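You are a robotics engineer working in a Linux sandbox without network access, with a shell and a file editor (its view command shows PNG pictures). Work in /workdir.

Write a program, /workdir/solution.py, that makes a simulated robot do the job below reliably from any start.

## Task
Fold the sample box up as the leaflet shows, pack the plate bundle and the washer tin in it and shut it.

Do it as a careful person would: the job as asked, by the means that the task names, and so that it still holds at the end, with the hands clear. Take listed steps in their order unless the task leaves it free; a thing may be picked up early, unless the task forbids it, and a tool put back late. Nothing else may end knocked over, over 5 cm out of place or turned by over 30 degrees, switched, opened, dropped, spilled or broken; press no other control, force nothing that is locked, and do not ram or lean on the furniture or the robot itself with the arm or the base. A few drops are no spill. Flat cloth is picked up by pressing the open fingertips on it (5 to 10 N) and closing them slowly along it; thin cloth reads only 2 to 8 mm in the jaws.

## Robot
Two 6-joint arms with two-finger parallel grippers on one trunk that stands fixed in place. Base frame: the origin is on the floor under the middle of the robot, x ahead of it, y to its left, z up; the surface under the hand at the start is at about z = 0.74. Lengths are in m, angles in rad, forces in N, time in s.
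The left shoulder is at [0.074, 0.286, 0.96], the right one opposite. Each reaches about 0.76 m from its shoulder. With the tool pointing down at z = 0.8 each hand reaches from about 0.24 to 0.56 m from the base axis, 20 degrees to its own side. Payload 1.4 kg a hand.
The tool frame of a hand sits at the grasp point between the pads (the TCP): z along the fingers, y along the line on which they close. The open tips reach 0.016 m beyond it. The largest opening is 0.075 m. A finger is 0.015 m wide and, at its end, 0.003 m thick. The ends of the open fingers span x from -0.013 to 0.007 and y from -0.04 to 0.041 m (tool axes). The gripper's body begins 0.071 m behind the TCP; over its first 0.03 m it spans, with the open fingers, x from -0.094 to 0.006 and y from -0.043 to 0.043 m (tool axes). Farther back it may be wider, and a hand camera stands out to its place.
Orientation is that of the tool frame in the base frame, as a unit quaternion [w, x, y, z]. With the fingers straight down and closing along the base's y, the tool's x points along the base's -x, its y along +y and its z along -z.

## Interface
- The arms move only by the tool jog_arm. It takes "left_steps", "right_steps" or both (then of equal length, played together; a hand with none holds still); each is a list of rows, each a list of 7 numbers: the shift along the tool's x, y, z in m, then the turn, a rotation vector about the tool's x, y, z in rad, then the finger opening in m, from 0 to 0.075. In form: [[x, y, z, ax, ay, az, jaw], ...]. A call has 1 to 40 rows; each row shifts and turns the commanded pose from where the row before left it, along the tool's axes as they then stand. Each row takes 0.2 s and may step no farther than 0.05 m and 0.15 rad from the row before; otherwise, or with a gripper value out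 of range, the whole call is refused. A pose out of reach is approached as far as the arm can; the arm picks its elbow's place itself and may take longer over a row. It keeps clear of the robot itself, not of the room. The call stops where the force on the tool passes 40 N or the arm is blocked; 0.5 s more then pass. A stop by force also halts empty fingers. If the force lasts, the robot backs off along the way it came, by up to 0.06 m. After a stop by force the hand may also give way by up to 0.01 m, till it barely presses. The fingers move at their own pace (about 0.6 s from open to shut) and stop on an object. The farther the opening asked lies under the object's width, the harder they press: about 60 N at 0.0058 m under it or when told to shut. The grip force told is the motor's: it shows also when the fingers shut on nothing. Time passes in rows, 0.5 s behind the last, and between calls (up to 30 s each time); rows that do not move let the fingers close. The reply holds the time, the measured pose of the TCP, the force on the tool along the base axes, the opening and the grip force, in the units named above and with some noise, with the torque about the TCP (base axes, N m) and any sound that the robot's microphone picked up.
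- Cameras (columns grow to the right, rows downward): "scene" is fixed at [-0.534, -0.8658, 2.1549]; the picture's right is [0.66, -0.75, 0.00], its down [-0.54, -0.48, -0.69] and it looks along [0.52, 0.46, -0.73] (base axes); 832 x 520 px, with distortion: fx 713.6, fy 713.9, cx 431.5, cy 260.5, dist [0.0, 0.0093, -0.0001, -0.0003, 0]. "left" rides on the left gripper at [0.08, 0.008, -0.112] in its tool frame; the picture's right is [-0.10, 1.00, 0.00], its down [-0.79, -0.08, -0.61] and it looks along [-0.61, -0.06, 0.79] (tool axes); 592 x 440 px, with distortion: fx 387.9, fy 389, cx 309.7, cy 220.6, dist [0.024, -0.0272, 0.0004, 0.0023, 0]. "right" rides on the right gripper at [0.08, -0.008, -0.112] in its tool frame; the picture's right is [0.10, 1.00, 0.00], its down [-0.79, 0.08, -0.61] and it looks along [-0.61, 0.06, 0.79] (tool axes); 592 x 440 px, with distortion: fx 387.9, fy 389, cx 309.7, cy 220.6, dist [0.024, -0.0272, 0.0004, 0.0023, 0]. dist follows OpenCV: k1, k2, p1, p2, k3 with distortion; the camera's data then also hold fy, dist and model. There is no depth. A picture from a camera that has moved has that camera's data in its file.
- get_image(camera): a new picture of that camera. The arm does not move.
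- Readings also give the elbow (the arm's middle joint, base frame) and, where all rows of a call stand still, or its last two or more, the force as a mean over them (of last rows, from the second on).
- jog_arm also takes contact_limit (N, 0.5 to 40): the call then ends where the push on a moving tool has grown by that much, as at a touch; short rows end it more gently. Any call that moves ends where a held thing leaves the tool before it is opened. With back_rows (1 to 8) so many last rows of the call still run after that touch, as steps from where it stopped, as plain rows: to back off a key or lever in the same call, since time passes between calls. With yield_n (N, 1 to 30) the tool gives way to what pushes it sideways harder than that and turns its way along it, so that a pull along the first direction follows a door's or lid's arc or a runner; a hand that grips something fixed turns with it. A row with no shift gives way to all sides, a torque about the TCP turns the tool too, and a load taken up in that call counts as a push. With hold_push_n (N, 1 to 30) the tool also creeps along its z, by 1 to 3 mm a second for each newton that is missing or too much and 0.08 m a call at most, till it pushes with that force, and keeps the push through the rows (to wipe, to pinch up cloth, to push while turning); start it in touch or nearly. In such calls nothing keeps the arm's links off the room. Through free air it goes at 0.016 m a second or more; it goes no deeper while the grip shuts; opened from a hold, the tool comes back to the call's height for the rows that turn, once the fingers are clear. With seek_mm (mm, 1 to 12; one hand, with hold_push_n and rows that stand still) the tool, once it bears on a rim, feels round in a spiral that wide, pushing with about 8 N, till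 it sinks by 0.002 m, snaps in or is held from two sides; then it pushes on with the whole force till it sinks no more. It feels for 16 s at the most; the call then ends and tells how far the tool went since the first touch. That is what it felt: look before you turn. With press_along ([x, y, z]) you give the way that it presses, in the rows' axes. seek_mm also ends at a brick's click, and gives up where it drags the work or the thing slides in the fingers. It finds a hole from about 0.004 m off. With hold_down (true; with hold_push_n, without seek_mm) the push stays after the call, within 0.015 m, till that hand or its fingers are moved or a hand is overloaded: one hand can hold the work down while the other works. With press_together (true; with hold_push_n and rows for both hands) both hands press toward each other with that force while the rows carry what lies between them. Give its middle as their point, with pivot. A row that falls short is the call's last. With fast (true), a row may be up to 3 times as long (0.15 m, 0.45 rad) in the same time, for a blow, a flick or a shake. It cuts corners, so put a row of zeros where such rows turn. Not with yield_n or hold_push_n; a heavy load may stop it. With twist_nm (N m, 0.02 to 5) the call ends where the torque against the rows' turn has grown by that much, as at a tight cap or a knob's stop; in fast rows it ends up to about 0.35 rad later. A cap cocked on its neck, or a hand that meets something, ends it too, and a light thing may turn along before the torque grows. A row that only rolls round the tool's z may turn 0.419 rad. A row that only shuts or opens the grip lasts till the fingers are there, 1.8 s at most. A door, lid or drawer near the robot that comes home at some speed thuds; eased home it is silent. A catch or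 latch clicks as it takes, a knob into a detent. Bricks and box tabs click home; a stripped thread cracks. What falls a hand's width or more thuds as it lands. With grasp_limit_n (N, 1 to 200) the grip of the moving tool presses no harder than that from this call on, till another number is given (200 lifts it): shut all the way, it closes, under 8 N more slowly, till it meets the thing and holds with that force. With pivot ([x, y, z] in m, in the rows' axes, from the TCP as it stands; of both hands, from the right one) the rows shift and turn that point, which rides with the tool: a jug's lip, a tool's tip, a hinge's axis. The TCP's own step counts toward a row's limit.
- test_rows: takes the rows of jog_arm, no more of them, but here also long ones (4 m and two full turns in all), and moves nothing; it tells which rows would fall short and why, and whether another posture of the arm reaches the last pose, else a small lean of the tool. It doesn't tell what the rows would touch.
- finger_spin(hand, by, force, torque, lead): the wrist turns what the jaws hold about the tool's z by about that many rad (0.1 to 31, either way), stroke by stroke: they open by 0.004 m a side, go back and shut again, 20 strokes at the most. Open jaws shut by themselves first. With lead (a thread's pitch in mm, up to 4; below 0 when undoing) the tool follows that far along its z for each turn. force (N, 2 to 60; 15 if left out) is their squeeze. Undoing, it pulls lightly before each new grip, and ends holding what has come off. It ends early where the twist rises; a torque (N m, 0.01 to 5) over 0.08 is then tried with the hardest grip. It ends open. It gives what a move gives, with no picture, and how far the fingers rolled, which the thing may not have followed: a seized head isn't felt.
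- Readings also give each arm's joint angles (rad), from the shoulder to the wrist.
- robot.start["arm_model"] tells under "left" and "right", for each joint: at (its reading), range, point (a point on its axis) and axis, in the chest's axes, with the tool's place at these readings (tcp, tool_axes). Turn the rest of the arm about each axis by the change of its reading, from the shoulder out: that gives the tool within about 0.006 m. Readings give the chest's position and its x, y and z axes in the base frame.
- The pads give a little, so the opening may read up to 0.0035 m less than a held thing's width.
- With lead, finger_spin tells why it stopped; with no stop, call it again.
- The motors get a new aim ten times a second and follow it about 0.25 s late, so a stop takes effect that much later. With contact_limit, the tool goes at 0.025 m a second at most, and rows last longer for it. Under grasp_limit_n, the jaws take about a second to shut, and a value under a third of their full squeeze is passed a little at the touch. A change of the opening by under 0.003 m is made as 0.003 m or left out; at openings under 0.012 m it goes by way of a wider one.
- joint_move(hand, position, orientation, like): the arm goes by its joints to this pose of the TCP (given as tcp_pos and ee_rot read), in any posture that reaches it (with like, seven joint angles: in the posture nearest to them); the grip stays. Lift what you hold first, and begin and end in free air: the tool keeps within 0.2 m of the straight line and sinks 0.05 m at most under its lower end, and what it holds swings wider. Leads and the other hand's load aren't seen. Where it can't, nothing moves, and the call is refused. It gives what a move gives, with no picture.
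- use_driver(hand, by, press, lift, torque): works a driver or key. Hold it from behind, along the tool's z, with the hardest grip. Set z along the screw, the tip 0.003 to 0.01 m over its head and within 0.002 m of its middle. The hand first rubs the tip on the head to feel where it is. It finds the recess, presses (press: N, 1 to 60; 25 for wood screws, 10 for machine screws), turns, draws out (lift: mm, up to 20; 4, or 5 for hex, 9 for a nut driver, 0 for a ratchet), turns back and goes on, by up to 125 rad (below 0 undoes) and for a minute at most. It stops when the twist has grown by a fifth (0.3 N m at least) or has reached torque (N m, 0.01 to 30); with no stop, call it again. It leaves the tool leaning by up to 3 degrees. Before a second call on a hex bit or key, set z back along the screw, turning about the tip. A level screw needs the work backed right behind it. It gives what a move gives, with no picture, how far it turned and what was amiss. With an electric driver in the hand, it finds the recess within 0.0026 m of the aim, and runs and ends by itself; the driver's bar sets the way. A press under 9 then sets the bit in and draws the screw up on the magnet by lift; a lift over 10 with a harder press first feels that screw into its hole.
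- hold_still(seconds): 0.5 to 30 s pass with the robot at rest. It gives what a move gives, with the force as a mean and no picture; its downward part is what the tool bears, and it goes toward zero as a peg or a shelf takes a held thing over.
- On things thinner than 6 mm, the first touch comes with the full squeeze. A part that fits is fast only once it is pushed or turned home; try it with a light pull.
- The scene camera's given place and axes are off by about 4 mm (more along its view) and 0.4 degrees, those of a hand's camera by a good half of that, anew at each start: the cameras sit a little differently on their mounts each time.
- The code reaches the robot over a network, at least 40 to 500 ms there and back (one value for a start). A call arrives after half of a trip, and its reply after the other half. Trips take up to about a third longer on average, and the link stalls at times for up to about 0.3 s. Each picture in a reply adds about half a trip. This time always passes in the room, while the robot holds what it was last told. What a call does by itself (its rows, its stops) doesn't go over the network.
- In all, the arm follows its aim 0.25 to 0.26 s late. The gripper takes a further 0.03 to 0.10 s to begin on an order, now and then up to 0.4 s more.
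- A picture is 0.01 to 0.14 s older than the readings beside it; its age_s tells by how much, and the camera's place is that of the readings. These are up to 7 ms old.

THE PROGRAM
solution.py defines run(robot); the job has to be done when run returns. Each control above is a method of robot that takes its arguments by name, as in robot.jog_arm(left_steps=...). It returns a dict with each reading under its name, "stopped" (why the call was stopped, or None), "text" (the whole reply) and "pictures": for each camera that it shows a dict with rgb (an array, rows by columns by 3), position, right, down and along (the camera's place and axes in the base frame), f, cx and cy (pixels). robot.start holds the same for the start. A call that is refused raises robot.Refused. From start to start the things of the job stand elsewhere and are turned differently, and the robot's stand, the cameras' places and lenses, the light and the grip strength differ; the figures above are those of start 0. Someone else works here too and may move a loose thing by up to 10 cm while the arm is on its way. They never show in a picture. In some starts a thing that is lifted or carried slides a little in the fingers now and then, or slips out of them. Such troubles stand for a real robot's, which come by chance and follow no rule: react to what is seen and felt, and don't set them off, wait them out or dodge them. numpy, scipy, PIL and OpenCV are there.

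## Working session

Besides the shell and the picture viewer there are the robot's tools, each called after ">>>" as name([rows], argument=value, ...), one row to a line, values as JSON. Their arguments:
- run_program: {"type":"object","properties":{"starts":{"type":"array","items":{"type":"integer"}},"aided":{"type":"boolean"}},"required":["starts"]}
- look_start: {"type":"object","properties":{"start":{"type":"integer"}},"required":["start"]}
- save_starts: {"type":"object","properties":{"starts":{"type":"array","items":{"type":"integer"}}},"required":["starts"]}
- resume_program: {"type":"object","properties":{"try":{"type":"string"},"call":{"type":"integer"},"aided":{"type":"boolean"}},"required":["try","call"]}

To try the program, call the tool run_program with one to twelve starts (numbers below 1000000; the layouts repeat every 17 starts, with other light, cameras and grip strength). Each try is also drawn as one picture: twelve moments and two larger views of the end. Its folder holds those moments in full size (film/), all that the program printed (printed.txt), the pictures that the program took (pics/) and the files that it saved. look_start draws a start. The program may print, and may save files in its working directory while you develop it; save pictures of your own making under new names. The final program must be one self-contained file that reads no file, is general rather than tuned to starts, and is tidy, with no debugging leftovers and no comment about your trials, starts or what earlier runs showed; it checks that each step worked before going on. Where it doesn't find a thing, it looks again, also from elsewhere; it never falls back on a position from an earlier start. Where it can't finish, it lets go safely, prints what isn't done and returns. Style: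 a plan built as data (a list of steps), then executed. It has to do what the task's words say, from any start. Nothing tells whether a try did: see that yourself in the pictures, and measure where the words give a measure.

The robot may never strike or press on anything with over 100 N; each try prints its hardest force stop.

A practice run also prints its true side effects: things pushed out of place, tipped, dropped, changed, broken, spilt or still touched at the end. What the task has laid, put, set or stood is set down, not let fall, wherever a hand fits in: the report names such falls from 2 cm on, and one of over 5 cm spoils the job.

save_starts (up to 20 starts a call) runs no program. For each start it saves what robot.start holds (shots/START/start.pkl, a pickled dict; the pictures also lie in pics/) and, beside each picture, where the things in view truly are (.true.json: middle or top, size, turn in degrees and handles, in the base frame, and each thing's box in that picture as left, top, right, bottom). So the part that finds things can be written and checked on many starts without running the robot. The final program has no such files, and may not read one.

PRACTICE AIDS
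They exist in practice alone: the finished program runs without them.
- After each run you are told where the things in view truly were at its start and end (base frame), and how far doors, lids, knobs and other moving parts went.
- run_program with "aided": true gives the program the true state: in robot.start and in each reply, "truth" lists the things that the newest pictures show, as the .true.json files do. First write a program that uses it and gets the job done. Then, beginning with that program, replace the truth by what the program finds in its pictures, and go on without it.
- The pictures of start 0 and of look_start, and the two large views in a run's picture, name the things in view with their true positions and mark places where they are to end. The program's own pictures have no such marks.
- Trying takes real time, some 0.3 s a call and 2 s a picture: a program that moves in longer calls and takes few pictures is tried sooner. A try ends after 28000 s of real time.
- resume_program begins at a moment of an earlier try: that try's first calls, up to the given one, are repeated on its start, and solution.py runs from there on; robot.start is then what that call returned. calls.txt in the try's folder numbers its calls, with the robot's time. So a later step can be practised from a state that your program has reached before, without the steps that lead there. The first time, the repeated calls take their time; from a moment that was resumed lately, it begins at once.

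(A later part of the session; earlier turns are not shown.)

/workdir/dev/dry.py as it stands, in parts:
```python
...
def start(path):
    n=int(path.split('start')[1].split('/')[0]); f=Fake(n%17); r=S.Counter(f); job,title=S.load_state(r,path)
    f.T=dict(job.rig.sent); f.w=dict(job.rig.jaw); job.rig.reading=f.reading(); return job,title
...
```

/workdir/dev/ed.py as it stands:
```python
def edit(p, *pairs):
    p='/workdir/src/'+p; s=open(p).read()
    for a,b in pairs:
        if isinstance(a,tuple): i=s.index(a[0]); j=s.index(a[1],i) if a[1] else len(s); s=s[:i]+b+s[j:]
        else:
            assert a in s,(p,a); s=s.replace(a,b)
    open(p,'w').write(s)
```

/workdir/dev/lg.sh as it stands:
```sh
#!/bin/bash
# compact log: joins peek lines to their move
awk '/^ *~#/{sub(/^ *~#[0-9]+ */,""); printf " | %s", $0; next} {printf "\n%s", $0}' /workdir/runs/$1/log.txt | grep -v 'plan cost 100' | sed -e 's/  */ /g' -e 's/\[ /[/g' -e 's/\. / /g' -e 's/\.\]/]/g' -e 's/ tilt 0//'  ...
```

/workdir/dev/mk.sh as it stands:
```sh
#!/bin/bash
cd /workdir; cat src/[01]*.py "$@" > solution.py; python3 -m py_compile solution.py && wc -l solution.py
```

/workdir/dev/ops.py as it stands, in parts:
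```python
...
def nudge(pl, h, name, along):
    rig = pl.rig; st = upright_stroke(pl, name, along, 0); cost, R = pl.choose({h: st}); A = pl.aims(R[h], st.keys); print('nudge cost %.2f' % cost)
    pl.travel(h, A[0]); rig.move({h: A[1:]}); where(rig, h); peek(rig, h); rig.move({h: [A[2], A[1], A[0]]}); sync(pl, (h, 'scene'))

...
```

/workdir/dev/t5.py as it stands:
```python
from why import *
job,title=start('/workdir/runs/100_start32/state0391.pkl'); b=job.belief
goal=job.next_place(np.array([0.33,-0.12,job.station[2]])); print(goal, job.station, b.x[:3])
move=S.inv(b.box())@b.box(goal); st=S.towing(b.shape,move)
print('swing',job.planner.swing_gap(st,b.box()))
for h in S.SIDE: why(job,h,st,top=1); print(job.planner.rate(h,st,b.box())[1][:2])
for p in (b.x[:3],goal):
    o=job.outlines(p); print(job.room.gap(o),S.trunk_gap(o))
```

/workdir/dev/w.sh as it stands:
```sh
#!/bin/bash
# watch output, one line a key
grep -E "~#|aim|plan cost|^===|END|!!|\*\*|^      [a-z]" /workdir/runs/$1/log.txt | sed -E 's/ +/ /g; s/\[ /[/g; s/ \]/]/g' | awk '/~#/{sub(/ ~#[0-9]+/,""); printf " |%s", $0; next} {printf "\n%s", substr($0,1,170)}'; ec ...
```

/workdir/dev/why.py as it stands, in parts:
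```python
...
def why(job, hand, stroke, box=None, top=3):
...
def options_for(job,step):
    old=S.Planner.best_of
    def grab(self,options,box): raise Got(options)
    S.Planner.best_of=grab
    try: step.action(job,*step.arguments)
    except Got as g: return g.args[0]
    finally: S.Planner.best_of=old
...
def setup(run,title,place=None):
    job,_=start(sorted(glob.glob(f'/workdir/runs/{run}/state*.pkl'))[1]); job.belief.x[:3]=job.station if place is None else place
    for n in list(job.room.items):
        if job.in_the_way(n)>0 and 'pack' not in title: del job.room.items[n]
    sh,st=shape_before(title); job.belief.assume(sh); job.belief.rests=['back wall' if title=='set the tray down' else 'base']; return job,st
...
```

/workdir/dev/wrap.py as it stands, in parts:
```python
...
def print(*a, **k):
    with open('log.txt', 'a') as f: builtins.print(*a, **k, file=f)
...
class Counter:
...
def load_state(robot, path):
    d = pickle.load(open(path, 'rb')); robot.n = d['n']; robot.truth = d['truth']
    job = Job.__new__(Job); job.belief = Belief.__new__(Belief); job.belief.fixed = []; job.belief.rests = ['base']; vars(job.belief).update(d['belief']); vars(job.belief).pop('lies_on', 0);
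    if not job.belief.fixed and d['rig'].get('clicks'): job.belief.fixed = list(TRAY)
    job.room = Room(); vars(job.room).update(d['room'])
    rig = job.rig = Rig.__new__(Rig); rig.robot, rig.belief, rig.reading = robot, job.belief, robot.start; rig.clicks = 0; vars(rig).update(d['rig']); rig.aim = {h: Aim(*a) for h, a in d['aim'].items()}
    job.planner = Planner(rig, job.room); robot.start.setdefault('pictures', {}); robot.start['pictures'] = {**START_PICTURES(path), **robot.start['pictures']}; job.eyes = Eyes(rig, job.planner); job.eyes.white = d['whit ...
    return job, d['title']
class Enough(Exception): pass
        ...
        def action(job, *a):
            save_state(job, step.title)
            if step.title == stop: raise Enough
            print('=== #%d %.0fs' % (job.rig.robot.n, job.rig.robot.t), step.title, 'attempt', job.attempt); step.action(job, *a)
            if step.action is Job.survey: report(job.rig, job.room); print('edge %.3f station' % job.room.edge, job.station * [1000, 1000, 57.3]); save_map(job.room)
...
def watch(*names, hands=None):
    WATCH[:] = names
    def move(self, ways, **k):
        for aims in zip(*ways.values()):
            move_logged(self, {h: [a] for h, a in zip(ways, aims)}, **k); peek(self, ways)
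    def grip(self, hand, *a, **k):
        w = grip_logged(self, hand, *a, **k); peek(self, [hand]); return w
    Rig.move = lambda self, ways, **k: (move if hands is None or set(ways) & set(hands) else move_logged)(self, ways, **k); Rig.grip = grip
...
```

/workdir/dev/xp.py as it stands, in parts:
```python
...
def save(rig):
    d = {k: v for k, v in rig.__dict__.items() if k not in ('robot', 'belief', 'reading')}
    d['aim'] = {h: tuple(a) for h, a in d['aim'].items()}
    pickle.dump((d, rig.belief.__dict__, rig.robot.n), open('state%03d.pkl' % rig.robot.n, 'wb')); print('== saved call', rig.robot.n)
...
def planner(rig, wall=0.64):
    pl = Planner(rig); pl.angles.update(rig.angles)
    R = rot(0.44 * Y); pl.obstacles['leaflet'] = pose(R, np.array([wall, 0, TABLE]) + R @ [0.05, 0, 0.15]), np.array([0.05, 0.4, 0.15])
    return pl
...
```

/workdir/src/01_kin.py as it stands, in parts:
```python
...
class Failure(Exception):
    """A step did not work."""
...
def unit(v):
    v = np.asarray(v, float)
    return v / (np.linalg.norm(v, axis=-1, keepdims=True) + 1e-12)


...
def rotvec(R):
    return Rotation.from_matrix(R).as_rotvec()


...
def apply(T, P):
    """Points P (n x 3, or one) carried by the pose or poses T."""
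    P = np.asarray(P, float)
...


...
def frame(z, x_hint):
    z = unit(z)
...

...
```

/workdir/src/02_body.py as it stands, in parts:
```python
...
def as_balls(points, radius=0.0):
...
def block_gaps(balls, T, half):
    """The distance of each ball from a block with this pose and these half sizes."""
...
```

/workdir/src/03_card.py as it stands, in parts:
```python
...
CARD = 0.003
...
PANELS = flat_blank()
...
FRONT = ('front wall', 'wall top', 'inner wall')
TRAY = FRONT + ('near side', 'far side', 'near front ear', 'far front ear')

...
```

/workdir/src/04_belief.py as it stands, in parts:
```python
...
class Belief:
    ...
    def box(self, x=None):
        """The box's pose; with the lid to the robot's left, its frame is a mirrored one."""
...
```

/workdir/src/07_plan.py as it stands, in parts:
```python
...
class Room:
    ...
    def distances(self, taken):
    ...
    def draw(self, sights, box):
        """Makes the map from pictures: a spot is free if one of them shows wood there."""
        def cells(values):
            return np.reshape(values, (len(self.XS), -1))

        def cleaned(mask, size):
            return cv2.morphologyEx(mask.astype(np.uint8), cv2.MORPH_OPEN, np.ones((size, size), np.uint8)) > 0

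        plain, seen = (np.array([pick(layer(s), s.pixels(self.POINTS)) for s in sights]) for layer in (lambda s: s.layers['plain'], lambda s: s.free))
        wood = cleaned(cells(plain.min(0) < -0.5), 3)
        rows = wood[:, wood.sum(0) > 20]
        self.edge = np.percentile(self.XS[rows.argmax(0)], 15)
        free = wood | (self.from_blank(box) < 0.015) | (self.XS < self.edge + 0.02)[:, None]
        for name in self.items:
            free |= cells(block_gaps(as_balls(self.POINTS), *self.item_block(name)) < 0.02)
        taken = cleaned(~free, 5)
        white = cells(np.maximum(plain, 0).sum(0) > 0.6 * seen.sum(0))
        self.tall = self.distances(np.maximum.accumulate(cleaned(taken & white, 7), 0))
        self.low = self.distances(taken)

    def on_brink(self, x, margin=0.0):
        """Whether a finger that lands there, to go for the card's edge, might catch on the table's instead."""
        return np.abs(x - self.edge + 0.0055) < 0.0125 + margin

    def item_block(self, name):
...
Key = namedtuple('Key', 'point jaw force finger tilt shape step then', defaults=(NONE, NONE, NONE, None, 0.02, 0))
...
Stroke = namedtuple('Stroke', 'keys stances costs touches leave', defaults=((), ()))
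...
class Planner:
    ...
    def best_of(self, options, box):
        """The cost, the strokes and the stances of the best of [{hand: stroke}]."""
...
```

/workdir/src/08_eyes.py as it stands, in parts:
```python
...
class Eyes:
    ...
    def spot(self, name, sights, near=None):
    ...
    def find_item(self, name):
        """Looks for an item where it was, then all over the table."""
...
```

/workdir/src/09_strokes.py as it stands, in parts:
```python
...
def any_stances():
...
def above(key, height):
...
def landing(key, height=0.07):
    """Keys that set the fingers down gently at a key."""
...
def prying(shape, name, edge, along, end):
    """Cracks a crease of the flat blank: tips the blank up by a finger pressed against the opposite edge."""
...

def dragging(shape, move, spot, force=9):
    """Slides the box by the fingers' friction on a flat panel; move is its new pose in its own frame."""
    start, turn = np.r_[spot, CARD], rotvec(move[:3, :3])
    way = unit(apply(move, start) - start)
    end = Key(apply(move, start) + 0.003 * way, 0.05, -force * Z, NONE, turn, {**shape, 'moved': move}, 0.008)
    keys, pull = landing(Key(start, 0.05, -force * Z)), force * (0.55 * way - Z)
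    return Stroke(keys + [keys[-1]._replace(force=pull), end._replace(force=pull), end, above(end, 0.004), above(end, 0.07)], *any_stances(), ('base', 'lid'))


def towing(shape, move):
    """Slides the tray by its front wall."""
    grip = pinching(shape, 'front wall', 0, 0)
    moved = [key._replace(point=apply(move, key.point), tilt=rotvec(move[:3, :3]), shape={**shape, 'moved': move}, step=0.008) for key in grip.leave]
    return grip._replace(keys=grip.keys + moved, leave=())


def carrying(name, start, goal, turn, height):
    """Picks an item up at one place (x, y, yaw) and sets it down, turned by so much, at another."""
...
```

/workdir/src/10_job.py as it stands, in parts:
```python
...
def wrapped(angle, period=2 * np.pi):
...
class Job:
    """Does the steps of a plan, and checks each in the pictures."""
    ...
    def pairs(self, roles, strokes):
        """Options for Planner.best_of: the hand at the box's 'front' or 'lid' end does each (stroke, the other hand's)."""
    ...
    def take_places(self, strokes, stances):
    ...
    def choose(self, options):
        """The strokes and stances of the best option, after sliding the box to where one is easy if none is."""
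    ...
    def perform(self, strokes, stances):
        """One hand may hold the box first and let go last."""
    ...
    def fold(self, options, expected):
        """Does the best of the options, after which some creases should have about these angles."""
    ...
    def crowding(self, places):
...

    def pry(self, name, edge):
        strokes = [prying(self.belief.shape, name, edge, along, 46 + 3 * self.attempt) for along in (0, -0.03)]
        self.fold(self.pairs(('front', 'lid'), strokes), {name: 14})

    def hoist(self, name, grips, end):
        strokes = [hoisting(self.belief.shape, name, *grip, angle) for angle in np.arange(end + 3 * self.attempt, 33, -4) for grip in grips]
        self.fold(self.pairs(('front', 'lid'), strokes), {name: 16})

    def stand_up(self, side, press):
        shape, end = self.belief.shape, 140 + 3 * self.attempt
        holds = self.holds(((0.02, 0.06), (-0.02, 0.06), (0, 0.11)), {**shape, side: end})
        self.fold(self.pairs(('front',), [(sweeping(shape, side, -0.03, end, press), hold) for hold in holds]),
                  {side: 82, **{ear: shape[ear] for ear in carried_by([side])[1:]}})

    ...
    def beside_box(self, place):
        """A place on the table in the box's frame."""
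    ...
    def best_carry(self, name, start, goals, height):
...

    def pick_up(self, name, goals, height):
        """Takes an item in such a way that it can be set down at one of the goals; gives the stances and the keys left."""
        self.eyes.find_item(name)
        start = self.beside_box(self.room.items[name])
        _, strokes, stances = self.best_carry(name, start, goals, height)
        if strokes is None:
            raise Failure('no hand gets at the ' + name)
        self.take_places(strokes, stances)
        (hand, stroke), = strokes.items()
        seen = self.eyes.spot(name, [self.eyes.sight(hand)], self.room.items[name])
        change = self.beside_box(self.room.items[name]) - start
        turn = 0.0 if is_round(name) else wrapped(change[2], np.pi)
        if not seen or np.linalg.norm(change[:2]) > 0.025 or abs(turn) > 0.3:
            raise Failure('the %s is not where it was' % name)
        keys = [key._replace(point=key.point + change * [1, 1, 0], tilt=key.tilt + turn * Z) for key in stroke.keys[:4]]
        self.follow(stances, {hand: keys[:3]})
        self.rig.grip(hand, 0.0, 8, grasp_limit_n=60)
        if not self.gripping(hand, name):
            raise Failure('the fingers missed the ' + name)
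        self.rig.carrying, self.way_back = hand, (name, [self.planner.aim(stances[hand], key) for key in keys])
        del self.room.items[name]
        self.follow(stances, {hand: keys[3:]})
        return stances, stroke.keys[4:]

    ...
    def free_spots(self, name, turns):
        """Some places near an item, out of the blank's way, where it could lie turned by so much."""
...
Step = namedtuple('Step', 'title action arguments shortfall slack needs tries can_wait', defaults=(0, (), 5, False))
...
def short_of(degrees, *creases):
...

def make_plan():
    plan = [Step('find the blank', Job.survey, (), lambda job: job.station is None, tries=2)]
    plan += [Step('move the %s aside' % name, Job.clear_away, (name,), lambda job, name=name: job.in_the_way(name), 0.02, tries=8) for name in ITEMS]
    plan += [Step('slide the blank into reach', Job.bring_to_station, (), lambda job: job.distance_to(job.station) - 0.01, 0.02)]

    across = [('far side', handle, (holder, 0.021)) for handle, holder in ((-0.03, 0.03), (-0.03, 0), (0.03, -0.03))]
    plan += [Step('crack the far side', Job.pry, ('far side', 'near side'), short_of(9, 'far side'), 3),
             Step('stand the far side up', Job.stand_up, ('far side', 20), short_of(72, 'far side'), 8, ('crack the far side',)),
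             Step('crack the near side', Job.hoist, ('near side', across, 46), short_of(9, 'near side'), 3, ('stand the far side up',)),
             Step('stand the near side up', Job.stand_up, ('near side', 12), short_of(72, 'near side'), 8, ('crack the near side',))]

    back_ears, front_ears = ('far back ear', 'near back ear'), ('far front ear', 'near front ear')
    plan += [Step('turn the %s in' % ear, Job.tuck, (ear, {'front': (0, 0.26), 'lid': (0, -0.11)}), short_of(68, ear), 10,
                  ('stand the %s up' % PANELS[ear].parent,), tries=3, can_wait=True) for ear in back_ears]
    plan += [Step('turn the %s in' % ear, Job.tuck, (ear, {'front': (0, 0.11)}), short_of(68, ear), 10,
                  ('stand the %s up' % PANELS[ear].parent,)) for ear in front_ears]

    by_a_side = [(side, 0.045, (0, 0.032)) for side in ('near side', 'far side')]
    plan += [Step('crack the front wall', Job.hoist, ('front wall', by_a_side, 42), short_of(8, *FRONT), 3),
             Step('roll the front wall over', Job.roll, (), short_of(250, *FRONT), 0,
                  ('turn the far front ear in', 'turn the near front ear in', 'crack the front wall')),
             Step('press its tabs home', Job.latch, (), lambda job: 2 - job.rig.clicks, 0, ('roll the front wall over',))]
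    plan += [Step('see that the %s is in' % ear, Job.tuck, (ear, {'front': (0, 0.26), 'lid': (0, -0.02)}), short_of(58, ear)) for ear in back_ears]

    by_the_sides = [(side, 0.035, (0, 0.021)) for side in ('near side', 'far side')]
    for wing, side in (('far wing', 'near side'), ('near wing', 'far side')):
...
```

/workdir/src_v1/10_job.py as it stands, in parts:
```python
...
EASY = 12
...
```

```bash
cd /workdir; W=150 dev/lg.sh 105_start32 | grep -v "^ fit" | grep -v "plan cost 100" | grep -v "^ *$" | cut -c1-150 | sed -n '/#106 266s/,/#134/p'; for r in 098_start15 100_start15 100_start32; do echo $r; W=150 dev/lg.sh $r | grep -v "^ fit" | grep -v "plan cost 100" | grep -v "^ *$" | cut -c1-150 | grep -A7 "crack the far side att" | head -9; done
```

```text
 #106 266s cpu50 base [366.6 -200.1 19.8] err [4.2 0.5 0.4]
 plan cost 6.3 option 0 of 4 {'r': ([-0.03, 0.29, -0.96], [-0.1, 0.95, 0.3]), 'l': ([0.0, -0.64, -0.76], [0.0, 0.76, -0.64])} at [366.6 -200.1] 1.0s
 #110 l aim [-107.5 0 4.3] miss [2.4 -0.7 2.3] F [1.5 0.9 13.9] w30.0
 #111 r aim [150.8 -0 2.5] miss [0.2 -0.4 0.3] F [1.5 -0.2 6.5] w45.1
 #112 r aim [141.8 -0 2.7] miss [-3.6 -0.5 -0.1] F [6.2 1.1 0 ] w45.5
 #114 r aim [73.2 -0 166.9] miss [-43.7 -7.8 -13.9] F [1.8 0.4 -0.5] w45.1
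 #116 r aim [147.7 -0 120.1] miss [-3.5 1.8 1.8] F [0.6 -0.7 -0.9] w45.1
 #117 l aim [-107.5 0 74.3] miss [-1.1 1.2 -3.2] F [0.6 0.6 -0.3] w30.0
 #120 310s cpu52 base [372 -199.6 20.3] err [4.6 1.3 0.4]
=== #120 310s crack the far side attempt 1
 plan cost 8.6 option 0 of 4 {'r': ([-0.02, 0.2, -0.98], [-0.1, 0.98, 0.2]), 'l': ([0.0, -0.64, -0.76], [0.0, 0.76, -0.64])} at [372 -199.6] 0.8s
 plan cost 9.2 option 0 of 4 {'r': ([-0.02, 0.2, -0.98], [-0.1, 0.98, 0.2]), 'l': ([0.0, -0.64, -0.76], [0.0, 0.76, -0.64])} at [367.5 -200 ] 1.0s
 #124 l aim [-107.5 -0 4.3] miss [-0.1 -3.4 1.5] F [0.3 0.5 12.6] w30.0
 #125 r aim [150.8 -0 1.7] miss [-0.7 1.4 0.3] F [0.8 0.2 5.2] w45.1
 #126 r aim [141.8 -0 2 ] miss [-5 0.3 -0.4] F [6.2 -0.4 3.6] w45.5
 #128 r aim [64.4 -0 174.3] miss [-44.7 -6.4 -16.2] F [0.7 1.4 -0.4] w45.1
 #130 r aim [146.4 -0 123.7] miss [-2.2 0 0.5] F [-0.4 0.4 -0.8] w45.1
 #131 l aim [-107.5 -0 74.3] miss [-1.1 1.4 -3.3] F [0.2 0.9 -0.9] w30.0
 #134 379s cpu79 base [378 -198.4 20.8] err [5 1.2 0.3]
098_start15
=== #85 190s crack the far side attempt 0
 plan cost 6.8 option 1 of 4 {'r': ([-0.01, 0.1, -1.0], [-0.1, 0.99, 0.1]), 'l': ([0.0, -0.64, -0.76], [0.0, 0.76, -0.64])} at [355 -190] 0.9s
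 plan cost 0.0 option 0 of 12 {'r': ([-0.0, -0.0, -1.0], [0.97, 0.25, -0.0]), 'l': ([0.0, -0.0, -1.0], [-0.26, 0.97, -0.0])} at [330.2 -108.3] 0.5s
 #89 r aim [-15.9 -94.2 73 ] miss [-2.6 -0.2 1.9] F [1.1 -0.7 -0.1] w49.9
 #89 l aim [14.5 174.3 73 ] miss [-0.4 -1 -0.6] F [-0.5 0.3 -0.1] w49.9
 #92 216s cpu36 base [342.4 -140.9 8.1] err [3.4 -1.1 0.3]
 plan cost 0.0 option 0 of 12 {'r': ([-0.0, 0.0, -1.0], [0.86, -0.51, -0.0]), 'l': ([-0.0, -0.0, -1.0], [0.52, 0.86, -0.0])} at [342.4 -140.9] 0.5s
 #96 r aim [-13.1 -102.8 73 ] miss [-2.5 -0.4 1.5] F [0.5 0.4 -0.8] w49.9
100_start15
=== #85 190s crack the far side attempt 0
 plan cost 7.3 option 1 of 4 {'r': ([-0.01, 0.1, -1.0], [-0.1, 0.99, 0.1]), 'l': ([0.0, -0.64, -0.76], [0.0, 0.76, -0.64])} at [355 -190] 1.0s
 plan cost 0.0 option 0 of 12 {'r': ([-0.0, 0.0, -1.0], [0.26, -0.97, -0.0]), 'l': ([-0.0, 0.0, -1.0], [0.7, -0.71, -0.0])} at [330.8 -107.6] 0.6s
 #89 r aim [-15.7 -94.5 73 ] miss [0.8 -0.2 1.4] F [-0.8 0.1 0.2] w49.9
 #89 l aim [15.1 174 73 ] miss [0.9 -2.6 1.6] F [0.6 -0.7 -1.4] w49.9
 #92 230s cpu51 base [339.5 -144.5 7.9] err [3.6 -1.8 0.2]
 plan cost 0.0 option 0 of 12 {'r': ([-0.0, 0.0, -1.0], [0.96, -0.27, -0.0]), 'l': ([0.0, -0.0, -1.0], [0.0, 1.0, -0.0])} at [339.5 -144.5] 0.5s
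 #96 r aim [-17.1 -99.6 73 ] miss [0.8 -0.7 0.8] F [0 0.7 -0.2] w49.9
100_start32
=== #85 198s crack the far side attempt 0
 plan cost 8.2 option 0 of 4 {'r': ([0.04, 0.39, -0.92], [0.09, 0.92, 0.39]), 'l': ([0.0, -0.64, -0.76], [0.0, 0.76, -0.64])} at [355 -200] 1.0s
 plan cost 0.0 option 0 of 12 {'r': ([0.0, 0.0, -1.0], [-0.28, -0.96, -0.0]), 'l': ([-0.0, 0.0, -1.0], [0.86, -0.51, -0.0])} at [330.9 -117.5] 0.5s
 #89 r aim [-9.5 -95.4 73 ] miss [-1.1 -1.3 3.8] F [0.5 -0.1 -0.8] w50.0
 #89 l aim [7.2 174.1 73 ] miss [-0.7 -1 -0.3] F [0.6 -1.5 -0.2] w50.0
 #92 226s cpu39 base [339.8 -152 10.4] err [3.5 0.7 0.4]
 plan cost 0.0 option 0 of 12 {'r': ([-0.0, 0.0, -1.0], [1.0, -0.01, -0.0]), 'l': ([-0.0, -0.0, -1.0], [0.28, 0.96, -0.0])} at [339.8 -152 ] 0.5s
 #96 r aim [-10.8 -102.7 73 ] miss [-1.1 -0 2.1] F [0.5 0.2 -0.7] w50.0
--
```

```bash
cd /workdir/dev; cat > /tmp/t.py <<'EOF'
from why import *
job,st=setup('105_start32','crack the far side')
for place in ([0.330,-0.11,0.08],[0.335,-0.14,0.12],[0.345,-0.15,0.2]):
    job.belief.x[:3]=place; print(place, job.crowding(np.array(place)))
    for o in options_for(job,st)[:2]:
        print('option',job.planner.choose(o,job.belief.box())[0])
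        for h,s in o.items(): why(job,h,s,top=1)
    for name,edge in (('near side','far side'),):
        for o in job.pairs(('front','lid'),[S.prying(job.belief.shape,name,edge,a,46) for a in (0,-0.03)]):
            print('mirror',job.planner.choose(o,job.belief.box())[0])
            if list(o)[0]=='right':
                for h,s in o.items(): why(job,h,s,top=1)
EOF
PYTHONPATH=. python3 /tmp/t.py; cd ..; for r in 100_start15; do W=150 dev/lg.sh $r | grep "===\|cpu" | cut -c1-90 | head -60; done
```

```text
=== #2 2s find the blank attempt 0
 #24 44s cpu7 base [327.9 75.9 -2.6] err [1.9 3.9 0.7]
=== #24 44s move the plate bundle aside attempt 0
=== #37 81s move the washer tin aside attempt 0
=== #50 113s slide the blank into reach attempt 0
 #57 128s cpu17 base [327.9 26.9 -1.9] err [3.8 3 0.7]
 #64 144s cpu19 base [329.1 -23.5 -0.4] err [4.6 0.7 0.7]
 #71 159s cpu21 base [328.9 -55 0.5] err [3.8 -0.2 0.5]
 #78 175s cpu23 base [329.9 -94.6 2.6] err [3.7 -1.1 0.5]
 #85 190s cpu25 base [330.8 -107.6 3.8] err [3.6 -1 0.4]
=== #85 190s crack the far side attempt 0
 #92 230s cpu51 base [339.5 -144.5 7.9] err [3.6 -1.8 0.2]
 #99 246s cpu52 base [351.6 -181.2 13.3] err [4 -1.5 0.3]
 #106 263s cpu54 base [354.9 -192.3 15.3] err [4.6 -1.3 0.4]
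 #120 306s cpu56 base [362.2 -191.5 15.9] err [4.5 -0.9 0.2]
=== #120 306s stand the far side up attempt 0
 #133 353s cpu60 base [361.7 -192.1 16 ] err [4.5 -1.3 0.4]
=== #133 353s crack the near side attempt 0
 #144 398s cpu68 base [362.8 -192.4 15.4] err [5 -0.6 0.5]
=== #144 398s stand the near side up attempt 0
 #157 446s cpu72 base [363.6 -193.7 15.7] err [4.8 -2.1 0.5]
=== #157 446s turn the far back ear in attempt 0
 #168 479s cpu77 base [355.6 -198.2 13.7] err [6.2 -2.8 0.4]
=== #168 479s turn the far back ear in attempt 1
 #179 510s cpu81 base [353.6 -199.3 13.4] err [5.3 -3.6 0.3]
=== #179 510s turn the near back ear in attempt 0
 #190 539s cpu85 base [360.1 -199.1 14.8] err [3.7 -3.1 0.3]
=== #190 539s turn the near back ear in attempt 1
 #201 568s cpu89 base [365.9 -198.3 16 ] err [3.6 -2.7 0.3]
=== #201 568s turn the near back ear in attempt 2
 #212 598s cpu94 base [375.7 -197.2 17.3] err [5.5 -2.8 0.2]
=== #212 598s turn the near back ear in attempt 2
 #223 628s cpu100 base [411.4 -190.1 23.8] err [5.8 -2.1 0.2]
=== #223 628s turn the near back ear in attempt 2
 #234 659s cpu105 base [425.9 -188.8 26.1] err [3.5 -1.4 0 ]Traceback (most recent call last):
  File "/tmp/t.py", line 1, in <module>
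    from why import *
  File "/workdir/dev/why.py", line 1, in <module>
    from dry import *
  File "/workdir/dev/dry.py", line 3, in <module>
    from fake import *
  File "/workdir/dev/fake.py", line 3, in <module>
    import solution as S
  File "/workdir/solution.py", line 7, in <module>
    import cv2
ModuleNotFoundError: No module named 'cv2'
```

```bash
cd /workdir/dev; echo "PP=$PYTHONPATH"; cp /tmp/t.py t5.py; python3 t5.py
```

```text
[0.33, -0.11, 0.08] 5.999999999999998
option 115.43710753306058
right cost 20.0 z [0.04, 0.39, -0.92] x [0.09, 0.92, 0.39] margin 0.14@2 share 1.00 room 56@2 trunk -27@1 work 11@2 
left cost 0.8 z [0.12, -0.46, -0.88] x [-0.23, 0.85, -0.48] margin 0.20@0 share 0.75 room 23@2 trunk 45@3 work 8@3 
option 114.47672724174086
right cost 20.5 z [0.04, 0.39, -0.92] x [0.09, 0.92, 0.39] margin 0.12@2 share 1.00 room 29@1 trunk -27@1 work 11@4 
left cost 1.8 z [-0.13, -0.46, -0.88] x [0.24, 0.84, -0.48] margin 0.26@0 share 0.63 room 38@2 trunk 48@3 work 4@3 
mirror 100
right cost 0.0 z [0.0, 0.2, -0.98] x [0.0, 0.98, 0.2] margin 0.22@8 share 1.00 room 47@0 trunk 68@2 work 17@4 
left cost 10.7 z [0.17, -0.62, -0.76] x [-0.2, 0.74, -0.64] margin 1.03@2 share 0.63 room 163@0 trunk -5@2 work 11@3 
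mirror 100
right cost 0.0 z [0.0, 0.1, -1.0] x [0.0, 1.0, 0.1] margin 0.26@8 share 1.00 room 54@1 trunk 69@2 work 18@4 
left cost 10.4 z [0.17, -0.62, -0.76] x [-0.2, 0.74, -0.64] margin 1.17@0 share 0.60 room 133@1 trunk -3@2 work 12@3 
mirror 4.9001465791063765
mirror 3.0434898718054777
[0.335, -0.14, 0.12] 5.999999999999998
option 111.93197327071404
right cost 17.8 z [0.04, 0.39, -0.92] x [0.09, 0.92, 0.39] margin 0.16@2 share 1.00 room 24@1 trunk -23@1 work 11@4 
left cost 1.6 z [0.0, -0.48, -0.88] x [0.0, 0.88, -0.48] margin 0.18@0 share 0.66 room 36@2 trunk 45@3 work 5@3 
option 110.35066232600566
right cost 16.2 z [0.04, 0.39, -0.92] x [0.09, 0.92, 0.39] margin 0.18@2 share 1.00 room 1@4 trunk -20@1 work 12@4 
left cost 2.6 z [0.0, -0.56, -0.83] x [0.0, 0.83, -0.56] margin 0.17@0 share 0.58 room 42@1 trunk 42@3 work 4@3 
mirror 5.562691155535363
right cost 0.0 z [0.0, -0.0, -1.0] x [0.0, 1.0, -0.0] margin 0.25@8 share 1.00 room 49@1 trunk 67@2 work 18@4 
left cost 9.7 z [0.17, -0.62, -0.76] x [-0.2, 0.74, -0.64] margin 1.18@2 share 0.59 room 129@1 trunk -1@2 work 12@3 
mirror 5.193437093501965
right cost 0.0 z [0.0, -0.0, -1.0] x [0.0, 1.0, -0.0] margin 0.29@0 share 1.00 room 44@2 trunk 68@2 work 17@4 
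left cost 4.2 z [0.17, -0.62, -0.76] x [-0.2, 0.74, -0.64] margin 1.20@0 share 0.57 room 101@1 trunk 2@2 work 13@3 
mirror 2.587570854497883
mirror 3.9248218823721546
[0.345, -0.15, 0.2] 5.999999999999998
option 107.09640661187774
right cost 12.2 z [0.04, 0.39, -0.92] x [0.09, 0.92, 0.39] margin 0.17@8 share 1.00 room 1@2 trunk -9@3 work 12@4 
left cost 1.9 z [0.15, -0.55, -0.83] x [-0.21, 0.8, -0.56] margin 0.18@0 share 0.63 room 17@2 trunk 43@3 work 7@3 
option 105.44011231823454
right cost 10.9 z [0.0, 0.3, -0.96] x [0.0, 0.96, 0.3] margin 0.17@8 share 1.00 room -7@4 trunk -9@1 work 14@4 
left cost 3.0 z [0.0, -0.64, -0.76] x [0.0, 0.76, -0.64] margin 0.34@0 share 0.52 room 38@1 trunk 49@3 work 4@3 [(-4, 'base', 21), (0, 'far side', 0), (24, 'back wall', 51)]
mirror 5.333462606111112
right cost 0.0 z [0.0, 0.1, -1.0] x [0.0, 1.0, 0.1] margin 0.26@0 share 1.00 room 34@2 trunk 63@2 work 18@4 
left cost 2.0 z [0.08, -0.29, -0.96] x [-0.25, 0.92, -0.3] margin 0.45@0 share 0.90 room 71@1 trunk 5@2 work 19@3 
mirror 5.226746213629359
right cost 0.0 z [0.0, -0.0, -1.0] x [0.0, 1.0, -0.0] margin 0.24@0 share 1.00 room 36@1 trunk 64@2 work 18@4 
left cost 1.4 z [0.1, -0.38, -0.92] x [-0.24, 0.89, -0.39] margin 0.40@0 share 0.76 room 57@2 trunk 12@2 work 18@3 
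mirror 1.4978546608412415
mirror 2.875766435961102
```

```bash
cd /workdir; cat > dev/x.py <<'EOF'
def run(robot):
    robot = Counter(robot); job, title = load_state(robot, '/workdir/runs/105_start32/state0120.pkl')
    watch('far side', hands=['right']); job.attempt = 1
    job.better_place = lambda *a: None
    step = [s for s in make_plan() if s.title == title][0]
    with suppress(Failure): step.action(job, *step.arguments)
EOF
dev/mk.sh dev/wrap.py dev/x.py
```

```text
2409 solution.py
```

>>> resume_program(try="105_start32", call=120, aided=true)

```text
start 32: the program ran to its end; ended at 360 s after 33 calls; force stops 0; side effects: none; picture: runs/106_start32/film.png
truly, at the start (base frame, m): sample box middle [0.326, 0.072, 0.741], turned -3.0 degrees; plate bundle middle [0.261, -0.228, 0.748], turned -57.0 degrees; sample box inside top [0.326, 0.074, 0.743], turned -3.0 degrees; washer tin middle [0.406, -0.211, 0.748], turned -77.0 degrees; sample box back wall middle [0.332, 0.181, 0.741], turned to -0.0 degrees (shut 90.0, open 0.0); sample box inner wall middle [0.316, -0.098, 0.741], turned to 0.0 degrees (shut 90.0, open 0.0); sample box left side middle [0.212, 0.079, 0.741], turned to -0.0 degrees (shut 90.0, open 0.0); sample box wall top middle [0.318, -0.068, 0.741], turned to -0.0 degrees (shut 90.0, open 0.0); sample box right side middle [0.44, 0.065, 0.741], turned to -0.0 degrees (shut 90.0, open 0.0); sample box front wall middle [0.32, -0.037, 0.741], turned to -0.0 degrees (shut 90.0, open 0.0); sample box left back ear middle [0.218, 0.186, 0.741], turned to 0.0 degrees (shut 90.0, open 0.0); sample box right back ear middle [0.446, 0.173, 0.741], turned to 0.0 degrees (shut 90.0, open 0.0); sample box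 right front ear middle [0.433, -0.042, 0.741], turned to -0.0 degrees (shut 90.0, open 0.0); sample box left front ear middle [0.206, -0.029, 0.741], turned to -0.0 degrees (shut 90.0, open 0.0); sample box lid middle [0.338, 0.285, 0.741], turned to 0.0 degrees (shut 90.0, open 0.0); folding leaflet middle [0.588, 0.147, 0.873], turned -96.0 degrees
truly, at the end (base frame, m): sample box middle [0.372, -0.201, 0.741], turned 20.0 degrees; plate bundle middle [0.371, -0.485, 0.748], turned -57.0 degrees; sample box inside top [0.372, -0.199, 0.743], turned 20.0 degrees; washer tin middle [0.505, -0.446, 0.748], turned -77.0 degrees; sample box right side middle [0.479, -0.161, 0.742], turned to 0.0 degrees (shut 90.0, open 0.0); sample box right back ear middle [0.442, -0.06, 0.742], turned to 0.3 degrees (shut 90.0, open 0.0); sample box left side middle [0.265, -0.241, 0.742], turned to 0.0 degrees (shut 90.0, open 0.0); sample box right front ear middle [0.517, -0.262, 0.742], turned to 0.2 degrees (shut 90.0, open 0.0); sample box back wall middle [0.334, -0.098, 0.741], turned to 0.0 degrees (shut 90.0, open 0.0); sample box left front ear middle [0.303, -0.341, 0.742], turned to 0.0 degrees (shut 90.0, open 0.0); sample box left back ear middle [0.228, -0.14, 0.742], turned to 0.2 degrees (shut 90.0, open 0.0); sample box front wall middle [0.411, -0.303, 0.742], turned to 0.0 degrees (shut 90.0, open 0.0); sample box wall top middle [0.421, -0.332, 0.742], turned to 0.1 degrees (shut 90.0, open 0.0); sample box right lid wing middle [0.394, 0.038, 0.742], turned to 0.4 degrees (shut 90.0, open 0.0); sample box inner wall middle [0.432, -0.361, 0.742], turned to 0.0 degrees (shut 90.0, open 0.0); sample box lid middle [0.298, -0.001, 0.741], turned to -0.0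 degrees (shut 90.0, open 0.0)
truly, parts that move: sample box back wall turns from 90 (shut) to 0 (open) degrees: -0 at the start, -0.1 to -0 on the way, 0 at the end; sample box inner wall turns from 90 (shut) to 0 (open) degrees: 0 at the start, 0 to 0 on the way, 0 at the end; sample box left side turns from 90 (shut) to 0 (open) degrees: -0 at the start, -0 to 0.2 on the way, 0 at the end; sample box wall top turns from 90 (shut) to 0 (open) degrees: -0 at the start, -0 to 0.1 on the way, 0.1 at the end; sample box right side turns from 90 (shut) to 0 (open) degrees: -0 at the start, -0 to 0.2 on the way, 0 at the end; sample box front wall turns from 90 (shut) to 0 (open) degrees: -0 at the start, -0 to -0 on the way, 0 at the end; sample box left back ear turns from 90 (shut) to 0 (open) degrees: 0 at the start, 0 to 0.3 on the way, 0.2 at the end; sample box right back ear turns from 90 (shut) to 0 (open) degrees: 0 at the start, 0 to 0.3 on the way, 0.3 at the end
```

```bash
cd /workdir; dev/w.sh 106_start32; ls runs/106_start32/pics | grep png | tr '\n' ' '
```

```text
 plan cost 7.2 option 0 of 4 {'r': ([-0.02, 0.2, -0.98], [-0.1, 0.98, 0.2]), 'l': ([0.0, -0.64, -0.76], [0.0, 0.76, -0.64])} at [372. -199.6] 0.9s
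 #124 l aim [-107.5 -0. 4.3] miss [0.1 -3.8 2.2] F [-0.1 0.5 11.5] w30.0
 #125 r aim [150.8 -0. 71.7] miss [-1.6 -0.2 -1.] F [-0.2 -0.1 0.2] w45.1 | fs -0 tilt 0
 #127 r aim [150.8 -0. 11.7] miss [-0.8 1.7 -1.4] F [-0.5 -0.3 1.1] w45.1 | fs -0 tilt 0
 #129 r aim [150.8 -0. 1.7] miss [-1.1 0.9 0.4] F [-1.1 -0.5 1.9] w45.1 | fs -0 tilt 0
 #131 r aim [150.8 -0. 1.7] miss [-0.8 1.2 0.2] F [0.8 0.3 5.3] w45.1 | fs -0 tilt 0
 #133 r aim [141.8 -0. 1.9] miss [-4. -0.2 -0.3] F [7. 0. 3.6] w45.5 | fs 0 tilt 0
 #136 r aim [141.4 -0. 17.4] miss [-53.2 -18.4 9.8] F [1.4 0.2 0.6] w45.1 | fs 0 tilt 0
 #138 r aim [132.1 -0. 69.1] miss [-53.5 -12.4 5.] F [0. -0.3 -0.3] w45.1 | fs 0 tilt 0
 #140 r aim [102.9 -0. 130.5] miss [-50.3 -8.6 -6.2] F [-0.1 0.6 0.7] w45.1 | fs 0 tilt 0
 #142 r aim [64.4 -0. 174.2] miss [-44.8 -7.2 -16.6] F [0.3 1. -0.5] w45.1 | fs 0 tilt 0
 #145 r aim [102.9 -0. 130.5] miss [-46.1 -10.2 -6.9] F [-2.2 -0.9 -0.5] w45.1 | fs 0 tilt 0
 #147 r aim [129.1 -0. 78.4] miss [-48.6 -12. 0.1] F [-0. -0.9 0.3] w45.1 | fs 0 tilt 0
 #149 r aim [146.4 -0. 73.5] miss [-2.8 1.2 2.5] F [-1.7 -0.3 -1.1] w45.1 | fs 0 tilt 0
 #151 r aim [146.4 -0. 123.5] miss [-0.7 1.3 1.8] F [0.5 0.2 -0.9] w45.1 | fs 0 tilt 0
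 #153 l aim [-107.5 -0. 74.3] miss [-1.8 -0.4 -1.6] F [-0.6 0.1 -1.] w30.0
150_left.png 153_right.png 154_left.png 157_right.png 159_right.png 161_right.png 163_right.png 165_right.png 168_right.png 171_right.png 173_right.png 175_right.png 178_right.png 181_right.png 183_right.png 185_right.png 
```

```bash
cd /workdir; python3 - <<'EOF'
from PIL import Image
ims=[Image.open(f'runs/106_start32/pics/{n}_right.png').crop((130,60,480,330)).resize((525,405)) for n in (161,163,165,168)]
m=Image.new('RGB',(1050,810))
for i,im in enumerate(ims): m.paste(im,(i%2*525,i//2*405))
m.save('v/m.png')
EOF
```

```text
(no output)
```

View /workdir/v/m.png

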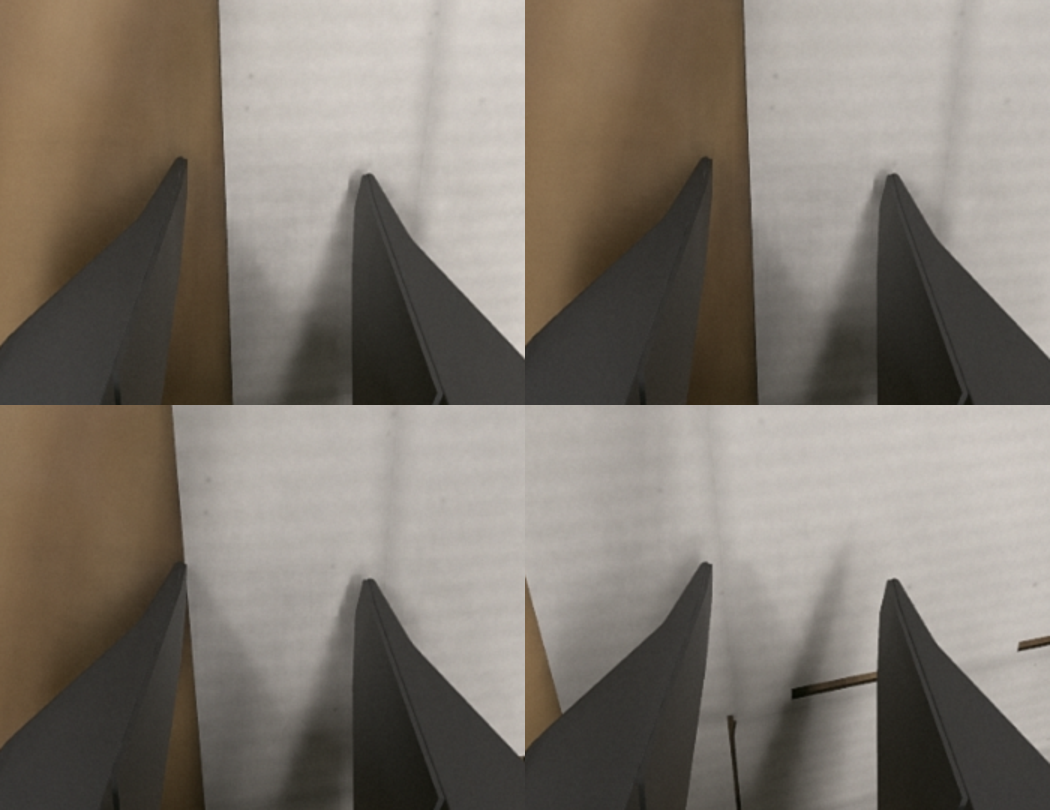

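```bash
cd /workdir/dev; cat > /tmp/e.py <<'EOF'
from ed import edit
edit('10_job.py',
 (("    def pry(self, name, edge):", "    def hoist(self"), '''    def sides(self):
        """The two sides, the one that stands higher first."""
        return sorted(SIDES, key=self.belief.shape.get, reverse=True)

    def crack_first_side(self):
        """That is the far one, unless the hands have much more room for the near one."""
        def options(name, edge):
            return self.pairs(('front', 'lid'), [prying(self.belief.shape, name, edge, along, 46 + 3 * self.attempt) for along in (0, -0.03)])

        far, near = (self.planner.best_of(options(*order), self.belief.box())[0] for order in (SIDES, SIDES[::-1]))
        name, edge = SIDES[::-1] if far > EASY and near <= far else SIDES
        self.fold(options(name, edge), {name: 14})

    def crack_second_side(self):
        handle, name = self.sides()
        self.hoist(name, [(handle, along, (spot, 0.021)) for along, spot in ((-0.03, 0.03), (-0.03, 0), (0.03, -0.03))], 46)

'''),
 ('''    def stand_up(self, side, press):
        shape, end = self.belief.shape, 140 + 3 * self.attempt
''', '''    def stand_up(self, rank):
        shape, side, end = self.belief.shape, self.sides()[rank], 140 + 3 * self.attempt
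        press = 20 if side == 'far side' else 12
'''),
 (("    across = [('far side'", "    back_ears, front_ears"), '''    for rank, (which, crack) in enumerate((('first', Job.crack_first_side), ('second', Job.crack_second_side))):
        plan += [Step('crack the %s side' % which, crack, (), side_short_of(9, rank), 3, ('stand the first side up',)[:rank]),
                 Step('stand the %s side up' % which, Job.stand_up, (rank,), side_short_of(72, rank), 8, ('crack the %s side' % which,))]

'''),
 ('''short_of(68, ear), 10,
                  ('stand the %s up' % PANELS[ear].parent,), tries=3''', '''short_of(68, ear), 10,
                  ('stand the second side up',), tries=3'''),
 ('''short_of(68, ear), 10,
                  ('stand the %s up' % PANELS[ear].parent,)) for''', '''short_of(68, ear), 10,
                  ('stand the second side up',)) for'''),
 ('''def make_plan():''', '''def side_short_of(degrees, rank):
    return lambda job: degrees - job.belief.shape[job.sides()[rank]]


def make_plan():'''),
 ("for side in ('near side', 'far side')]", "for side in SIDES[::-1]]"),
)
edit('03_card.py', ("TRAY = FRONT + ('near side', 'far side', 'near front ear', 'far front ear')", "SIDES = ('far side', 'near side')\nTRAY = FRONT + SIDES + ('near front ear', 'far front ear')"))
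EOF
PYTHONPATH=$PYTHONPATH:. python3 /tmp/e.py; cd ..; dev/mk.sh dev/wrap.py dev/full.py; cd dev; cat > t5.py <<'EOF'
from why import *
job,title=start('/workdir/runs/105_start49/state0049.pkl')
name='plate bundle'; print(job.room.items[name], job.room.edge)
start_=job.beside_box(job.room.items[name]); goals=job.free_spots(name,(0,0.8,-0.8))
for g in goals[:3]:
    for turn in S.wrapped(g[2]-start_[2]+np.array([0,np.pi])):
        why(job,'right',S.carrying(name,start_,g,turn,0.0),top=1)
EOF
python3 t5.py
```

```text
2421 solution.py
[ 0.2 -0.3  2.3] 0.14624999999999996
right cost 17.0 z [0.13, 0.15, -0.98] x [0.66, 0.73, 0.2] margin 0.21@4 share 1.00 room -6@2 trunk -25@0 work 21@2 
right cost 35.4 z [-0.0, -0.0, -1.0] x [0.67, 0.74, -0.0] margin 0.07@2 share 1.00 room 14@2 trunk -52@1 work 19@2 
right cost 17.0 z [0.2, 0.01, -0.98] x [0.98, 0.03, 0.2] margin 0.21@4 share 1.00 room -6@2 trunk -25@0 work 21@2 
right cost 35.4 z [-0.0, -0.0, -1.0] x [1.0, 0.03, -0.0] margin 0.07@2 share 1.00 room 14@2 trunk -52@1 work 19@2 
right cost 15.5 z [-0.03, 0.48, -0.88] x [-0.05, 0.88, 0.48] margin 0.17@4 share 1.00 room -6@2 trunk -21@0 work 14@7 
right cost 14.6 z [0.04, -0.56, -0.83] x [0.05, -0.82, 0.56] margin 0.46@0 share 1.00 room -6@2 trunk -19@0 work 9@7 
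```

```bash
cd /workdir/dev; cat > /tmp/e.py <<'EOF'
from ed import edit
edit('07_plan.py',
 ('''        for name in self.items:
            free |= cells(block_gaps(as_balls(self.POINTS), *self.item_block(name)) < 0.02)
        taken = cleaned(~free, 5)
''', '''        taken = cleaned(~free & ~self.about_items(), 5)
'''),
 ('''    def on_brink(self''', '''    def about_items(self):
        gaps = [block_gaps(as_balls(self.POINTS), *self.item_block(name)) for name in self.items]
        return (np.min(gaps + [np.ones(len(self.POINTS))], 0) < 0.02).reshape(self.low.shape)

    def free_about_items(self):
        self.low = self.distances((self.low == 0) & ~self.about_items())

    def on_brink(self'''),
)
edit('09_strokes.py',
 (("def dragging(", "def towing("), '''def drag_keys(start, end, force):
    """Fingers that press down at one key take what is under them along to another, by their friction."""
    way = unit(end.point - start.point)
    start, end = start._replace(force=-force * Z), end._replace(point=end.point + 0.003 * way, force=-force * Z, step=0.008)
    pull = force * (0.55 * way - Z)
    return landing(start, 0.05) + [start._replace(force=pull), end._replace(force=pull), end, above(end, 0.004), above(end, 0.07)]


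def dragging(shape, move, spot):
    """Slides the box by a flat panel; move is its new pose in its own frame."""
    start = Key(np.r_[spot, CARD], 0.05)
    end = start._replace(point=apply(move, start.point), tilt=rotvec(move[:3, :3]), shape={**shape, 'moved': move})
    return Stroke(drag_keys(start, end, 9), *any_stances(), ('base', 'lid'))


def nudging(name, start, goal):
    """Slides an item by its top."""
    return Stroke(drag_keys(*(Key(np.r_[place[:2], 0.016], 0.0) for place in (start, goal)), 6), *any_stances(), (name,))


'''),
)
edit('10_job.py',
 ('''        self.eyes.find_item(name)
        start = self.beside_box(self.room.items[name])
        _, strokes, stances = self.best_carry(name, start, goals, height)
        if strokes is None:
            raise Failure('no hand gets at the ' + name)
''', '''        self.eyes.find_item(name)
        self.room.free_about_items()
        start = self.beside_box(self.room.items[name])
        _, strokes, stances = self.best_carry(name, start, goals, height)
        if strokes is None:
            self.nudge(name)
            raise Failure('no hand could grip the %s where it lay' % name)
'''),
 ('''    def pick_up(self''', '''    def nudge(self, name):
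        """Drags an item a little toward the nearest free spot."""
        now = self.beside_box(self.room.items[name])
        goals = [now + 0.06 * unit((spot - now) * [1, 1, 0]) for spot in self.free_spots(name, (0,))]
        _, strokes, stances = self.planner.best_of(self.pairs(('lid', 'front'), [(nudging(name, now, goal),) for goal in goals]), self.belief.box())
        if strokes:
            self.take_places(strokes, stances)
            self.perform(strokes, stances)

    def pick_up(self'''),
)
EOF
PYTHONPATH=$PYTHONPATH:. python3 /tmp/e.py; cd ..; cat src/08_eyes.py | sed -n '/def spot/,$p'; sed -n '/^ITEMS/,/^def item_outline/p' src/0[345]*.py | head -30
```

```text
    def spot(self, name, sights, near=None):
        place = spot_item(name, sights, near)
        if place is not None:
            self.room.items[name] = place
        return place is not None

    def survey(self):
        """Finds the blank and the items, maps the table, and learns the arms' errors from views of the blank."""
        sights, found = self.visit(SEARCHES[0]), False
        for views in SEARCHES[1:]:
            sights += self.visit(views)
            for sight in sights[:4] if len(sights) == 4 else ():
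                learn_finger_ends(self.belief, sight.hand, sight.picture, self.rig.opening(sight.hand))
            found = found or self.find_blank(sights)
            if all([self.spot(name, sights) for name in ITEMS]) and found:
                break
        if not found:
            raise Failure('the blank is not to be seen')
        self.room.draw(sights, self.belief.box())
        for view in CALIBRATIONS:
            for sight in self.visit({hand: (end, view) for hand, end in self.box_ends().items()}):
                learn_finger_ends(self.belief, sight.hand, sight.picture, self.rig.opening(sight.hand))
                self.register(sight)
                sights.append(sight)
        for name, place in list(self.room.items.items()):
            sights += self.visit(item_view(place))
            self.spot(name, sights, place)
        self.room.draw(sights, self.belief.box())

    def find_item(self, name):
        """Looks for an item where it was, then all over the table."""
        near = self.room.items.pop(name, None)
        views = [] if near is None else [item_view(near)]
        if not any(self.spot(name, self.visit(view)) for view in views + SEARCHES):
            raise Failure('the %s is not to be seen' % name)

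    def follow_box(self, sights, unsure):
        """Takes the box to be elsewhere if its outline shows better there; tells whether it does."""
        places = np.vstack([self.belief.x[:3], around(self.belief.x[:3], 0.13, 0.008, 0.5, 0.04)])
        scores = sum(sight.match(box_pattern(sight, sight.view(), 0.008, carried_by(unsure, self.belief.lies_on)), places) for sight in sights)
        self.belief.place(places[scores.argmax()], 0.008, 0.03)
        return scores.max() > scores[0] + 0.1

    def scan(self, views, names):
        """Finds creases anew; tells whether they were plain to see."""
        order = groups(names)
        _, angles, margin = max((likeliest_shape(views, self.belief.shape, order, way) for way in (False, True)[:len(order) or 1]), key=lambda b: b[0])
        self.belief.assume(angles)
        return margin > 4

    def amiss(self, views):
        """The creases whose panels do not show where they are believed to be."""
        plainly, seen = np.swapaxes([evidence(sight, view, self.belief.shape) for sight, view in views.items()], 0, 1) * EDGE_CUT
        shown, seen = plainly.sum(0) @ OWNED, (plainly * seen).sum(0) @ OWNED
        return [name for name, should, does in zip(PANELS, shown, seen) if should > 8 and does < 0.35 * should and name in CREASES]

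    def make_out(self, sights, unsure, rest, moved):
        """Fits the box, resting on this panel, to the pictures: first its sure panels, then the unsure creases and any
        that prove amiss. Gives a score, the creases that were in doubt, and whether they were plain to see."""
        self.belief.rests = [rest]
        if moved and not self.follow_box(sights, groups(unsure)):
            return 0, unsure, False
        views = {sight: fit.view for sight in sights for fit in [self.fit(sight, groups(unsure))] if fits(fit, 0.4)}
        if not views:
            return 0, unsure, False
        plain = self.scan(views, unsure)
        amiss = set(self.amiss(views)) - unsure - set(self.belief.fixed)
        if amiss:
            plain = self.scan(views, unsure | amiss)
        return self.agreement(sights), unsure | amiss, plain

    def look(self, unsure=()):
        """Looks at the box with both hands and finds the unsure creases anew, from more sides till they are plain to see."""
        belief = self.belief
        belief.loosen(0.003, 0.02, 0.03)
        before, sights, known = deepcopy(vars(belief)), [], np.zeros(len(PANELS))
        unsure = {*unsure, *belief.rests[1:]} - set(belief.fixed)
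        for last in (False, False, True):
            sights += self.watch(list(unsure), known)
            vars(belief).update(deepcopy(before))
            score, doubted, plain, state = self.likeliest(lambda guess: self.make_out(sights, unsure, *guess), product(belief.rests, (False, True)))
            if score > 15:
                vars(belief).update(state)
                unsure = doubted
                if plain or last:
                    return
        if belief.fixed:
            belief.rests = EITHER_WAY
        raise Failure('the box is not to be made out')

    def glance(self, hand):
        """Makes sure from close by that the box is where it was, and sharpens the aim."""
        self.belief.loosen(0.0005, 0.002)
        sight = self.sight(hand)
        if not fits(self.register(sight, 0.6), 0.5):
            plainly, seen = evidence(sight, sight.view(), self.belief.shape)
            if plainly.sum() > 45 and plainly @ seen < 0.55 * plainly.sum():
                raise Failure('the box is not where it was')
ITEMS = {'plate bundle': Item(0.047, 0.08, 3.8, np.arange(0, np.pi, 0.26), plate_pattern()),
         'washer tin': Item(0.054, 0.054, 1.0, [0.0], [('red', ring(0.024, 0.014), 0.05), ('red', ring(0.032, 0.014), -0.05)])}


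def is_round(name):
    return len(ITEMS[name].turns) == 1


def item_outline(name, T):
```

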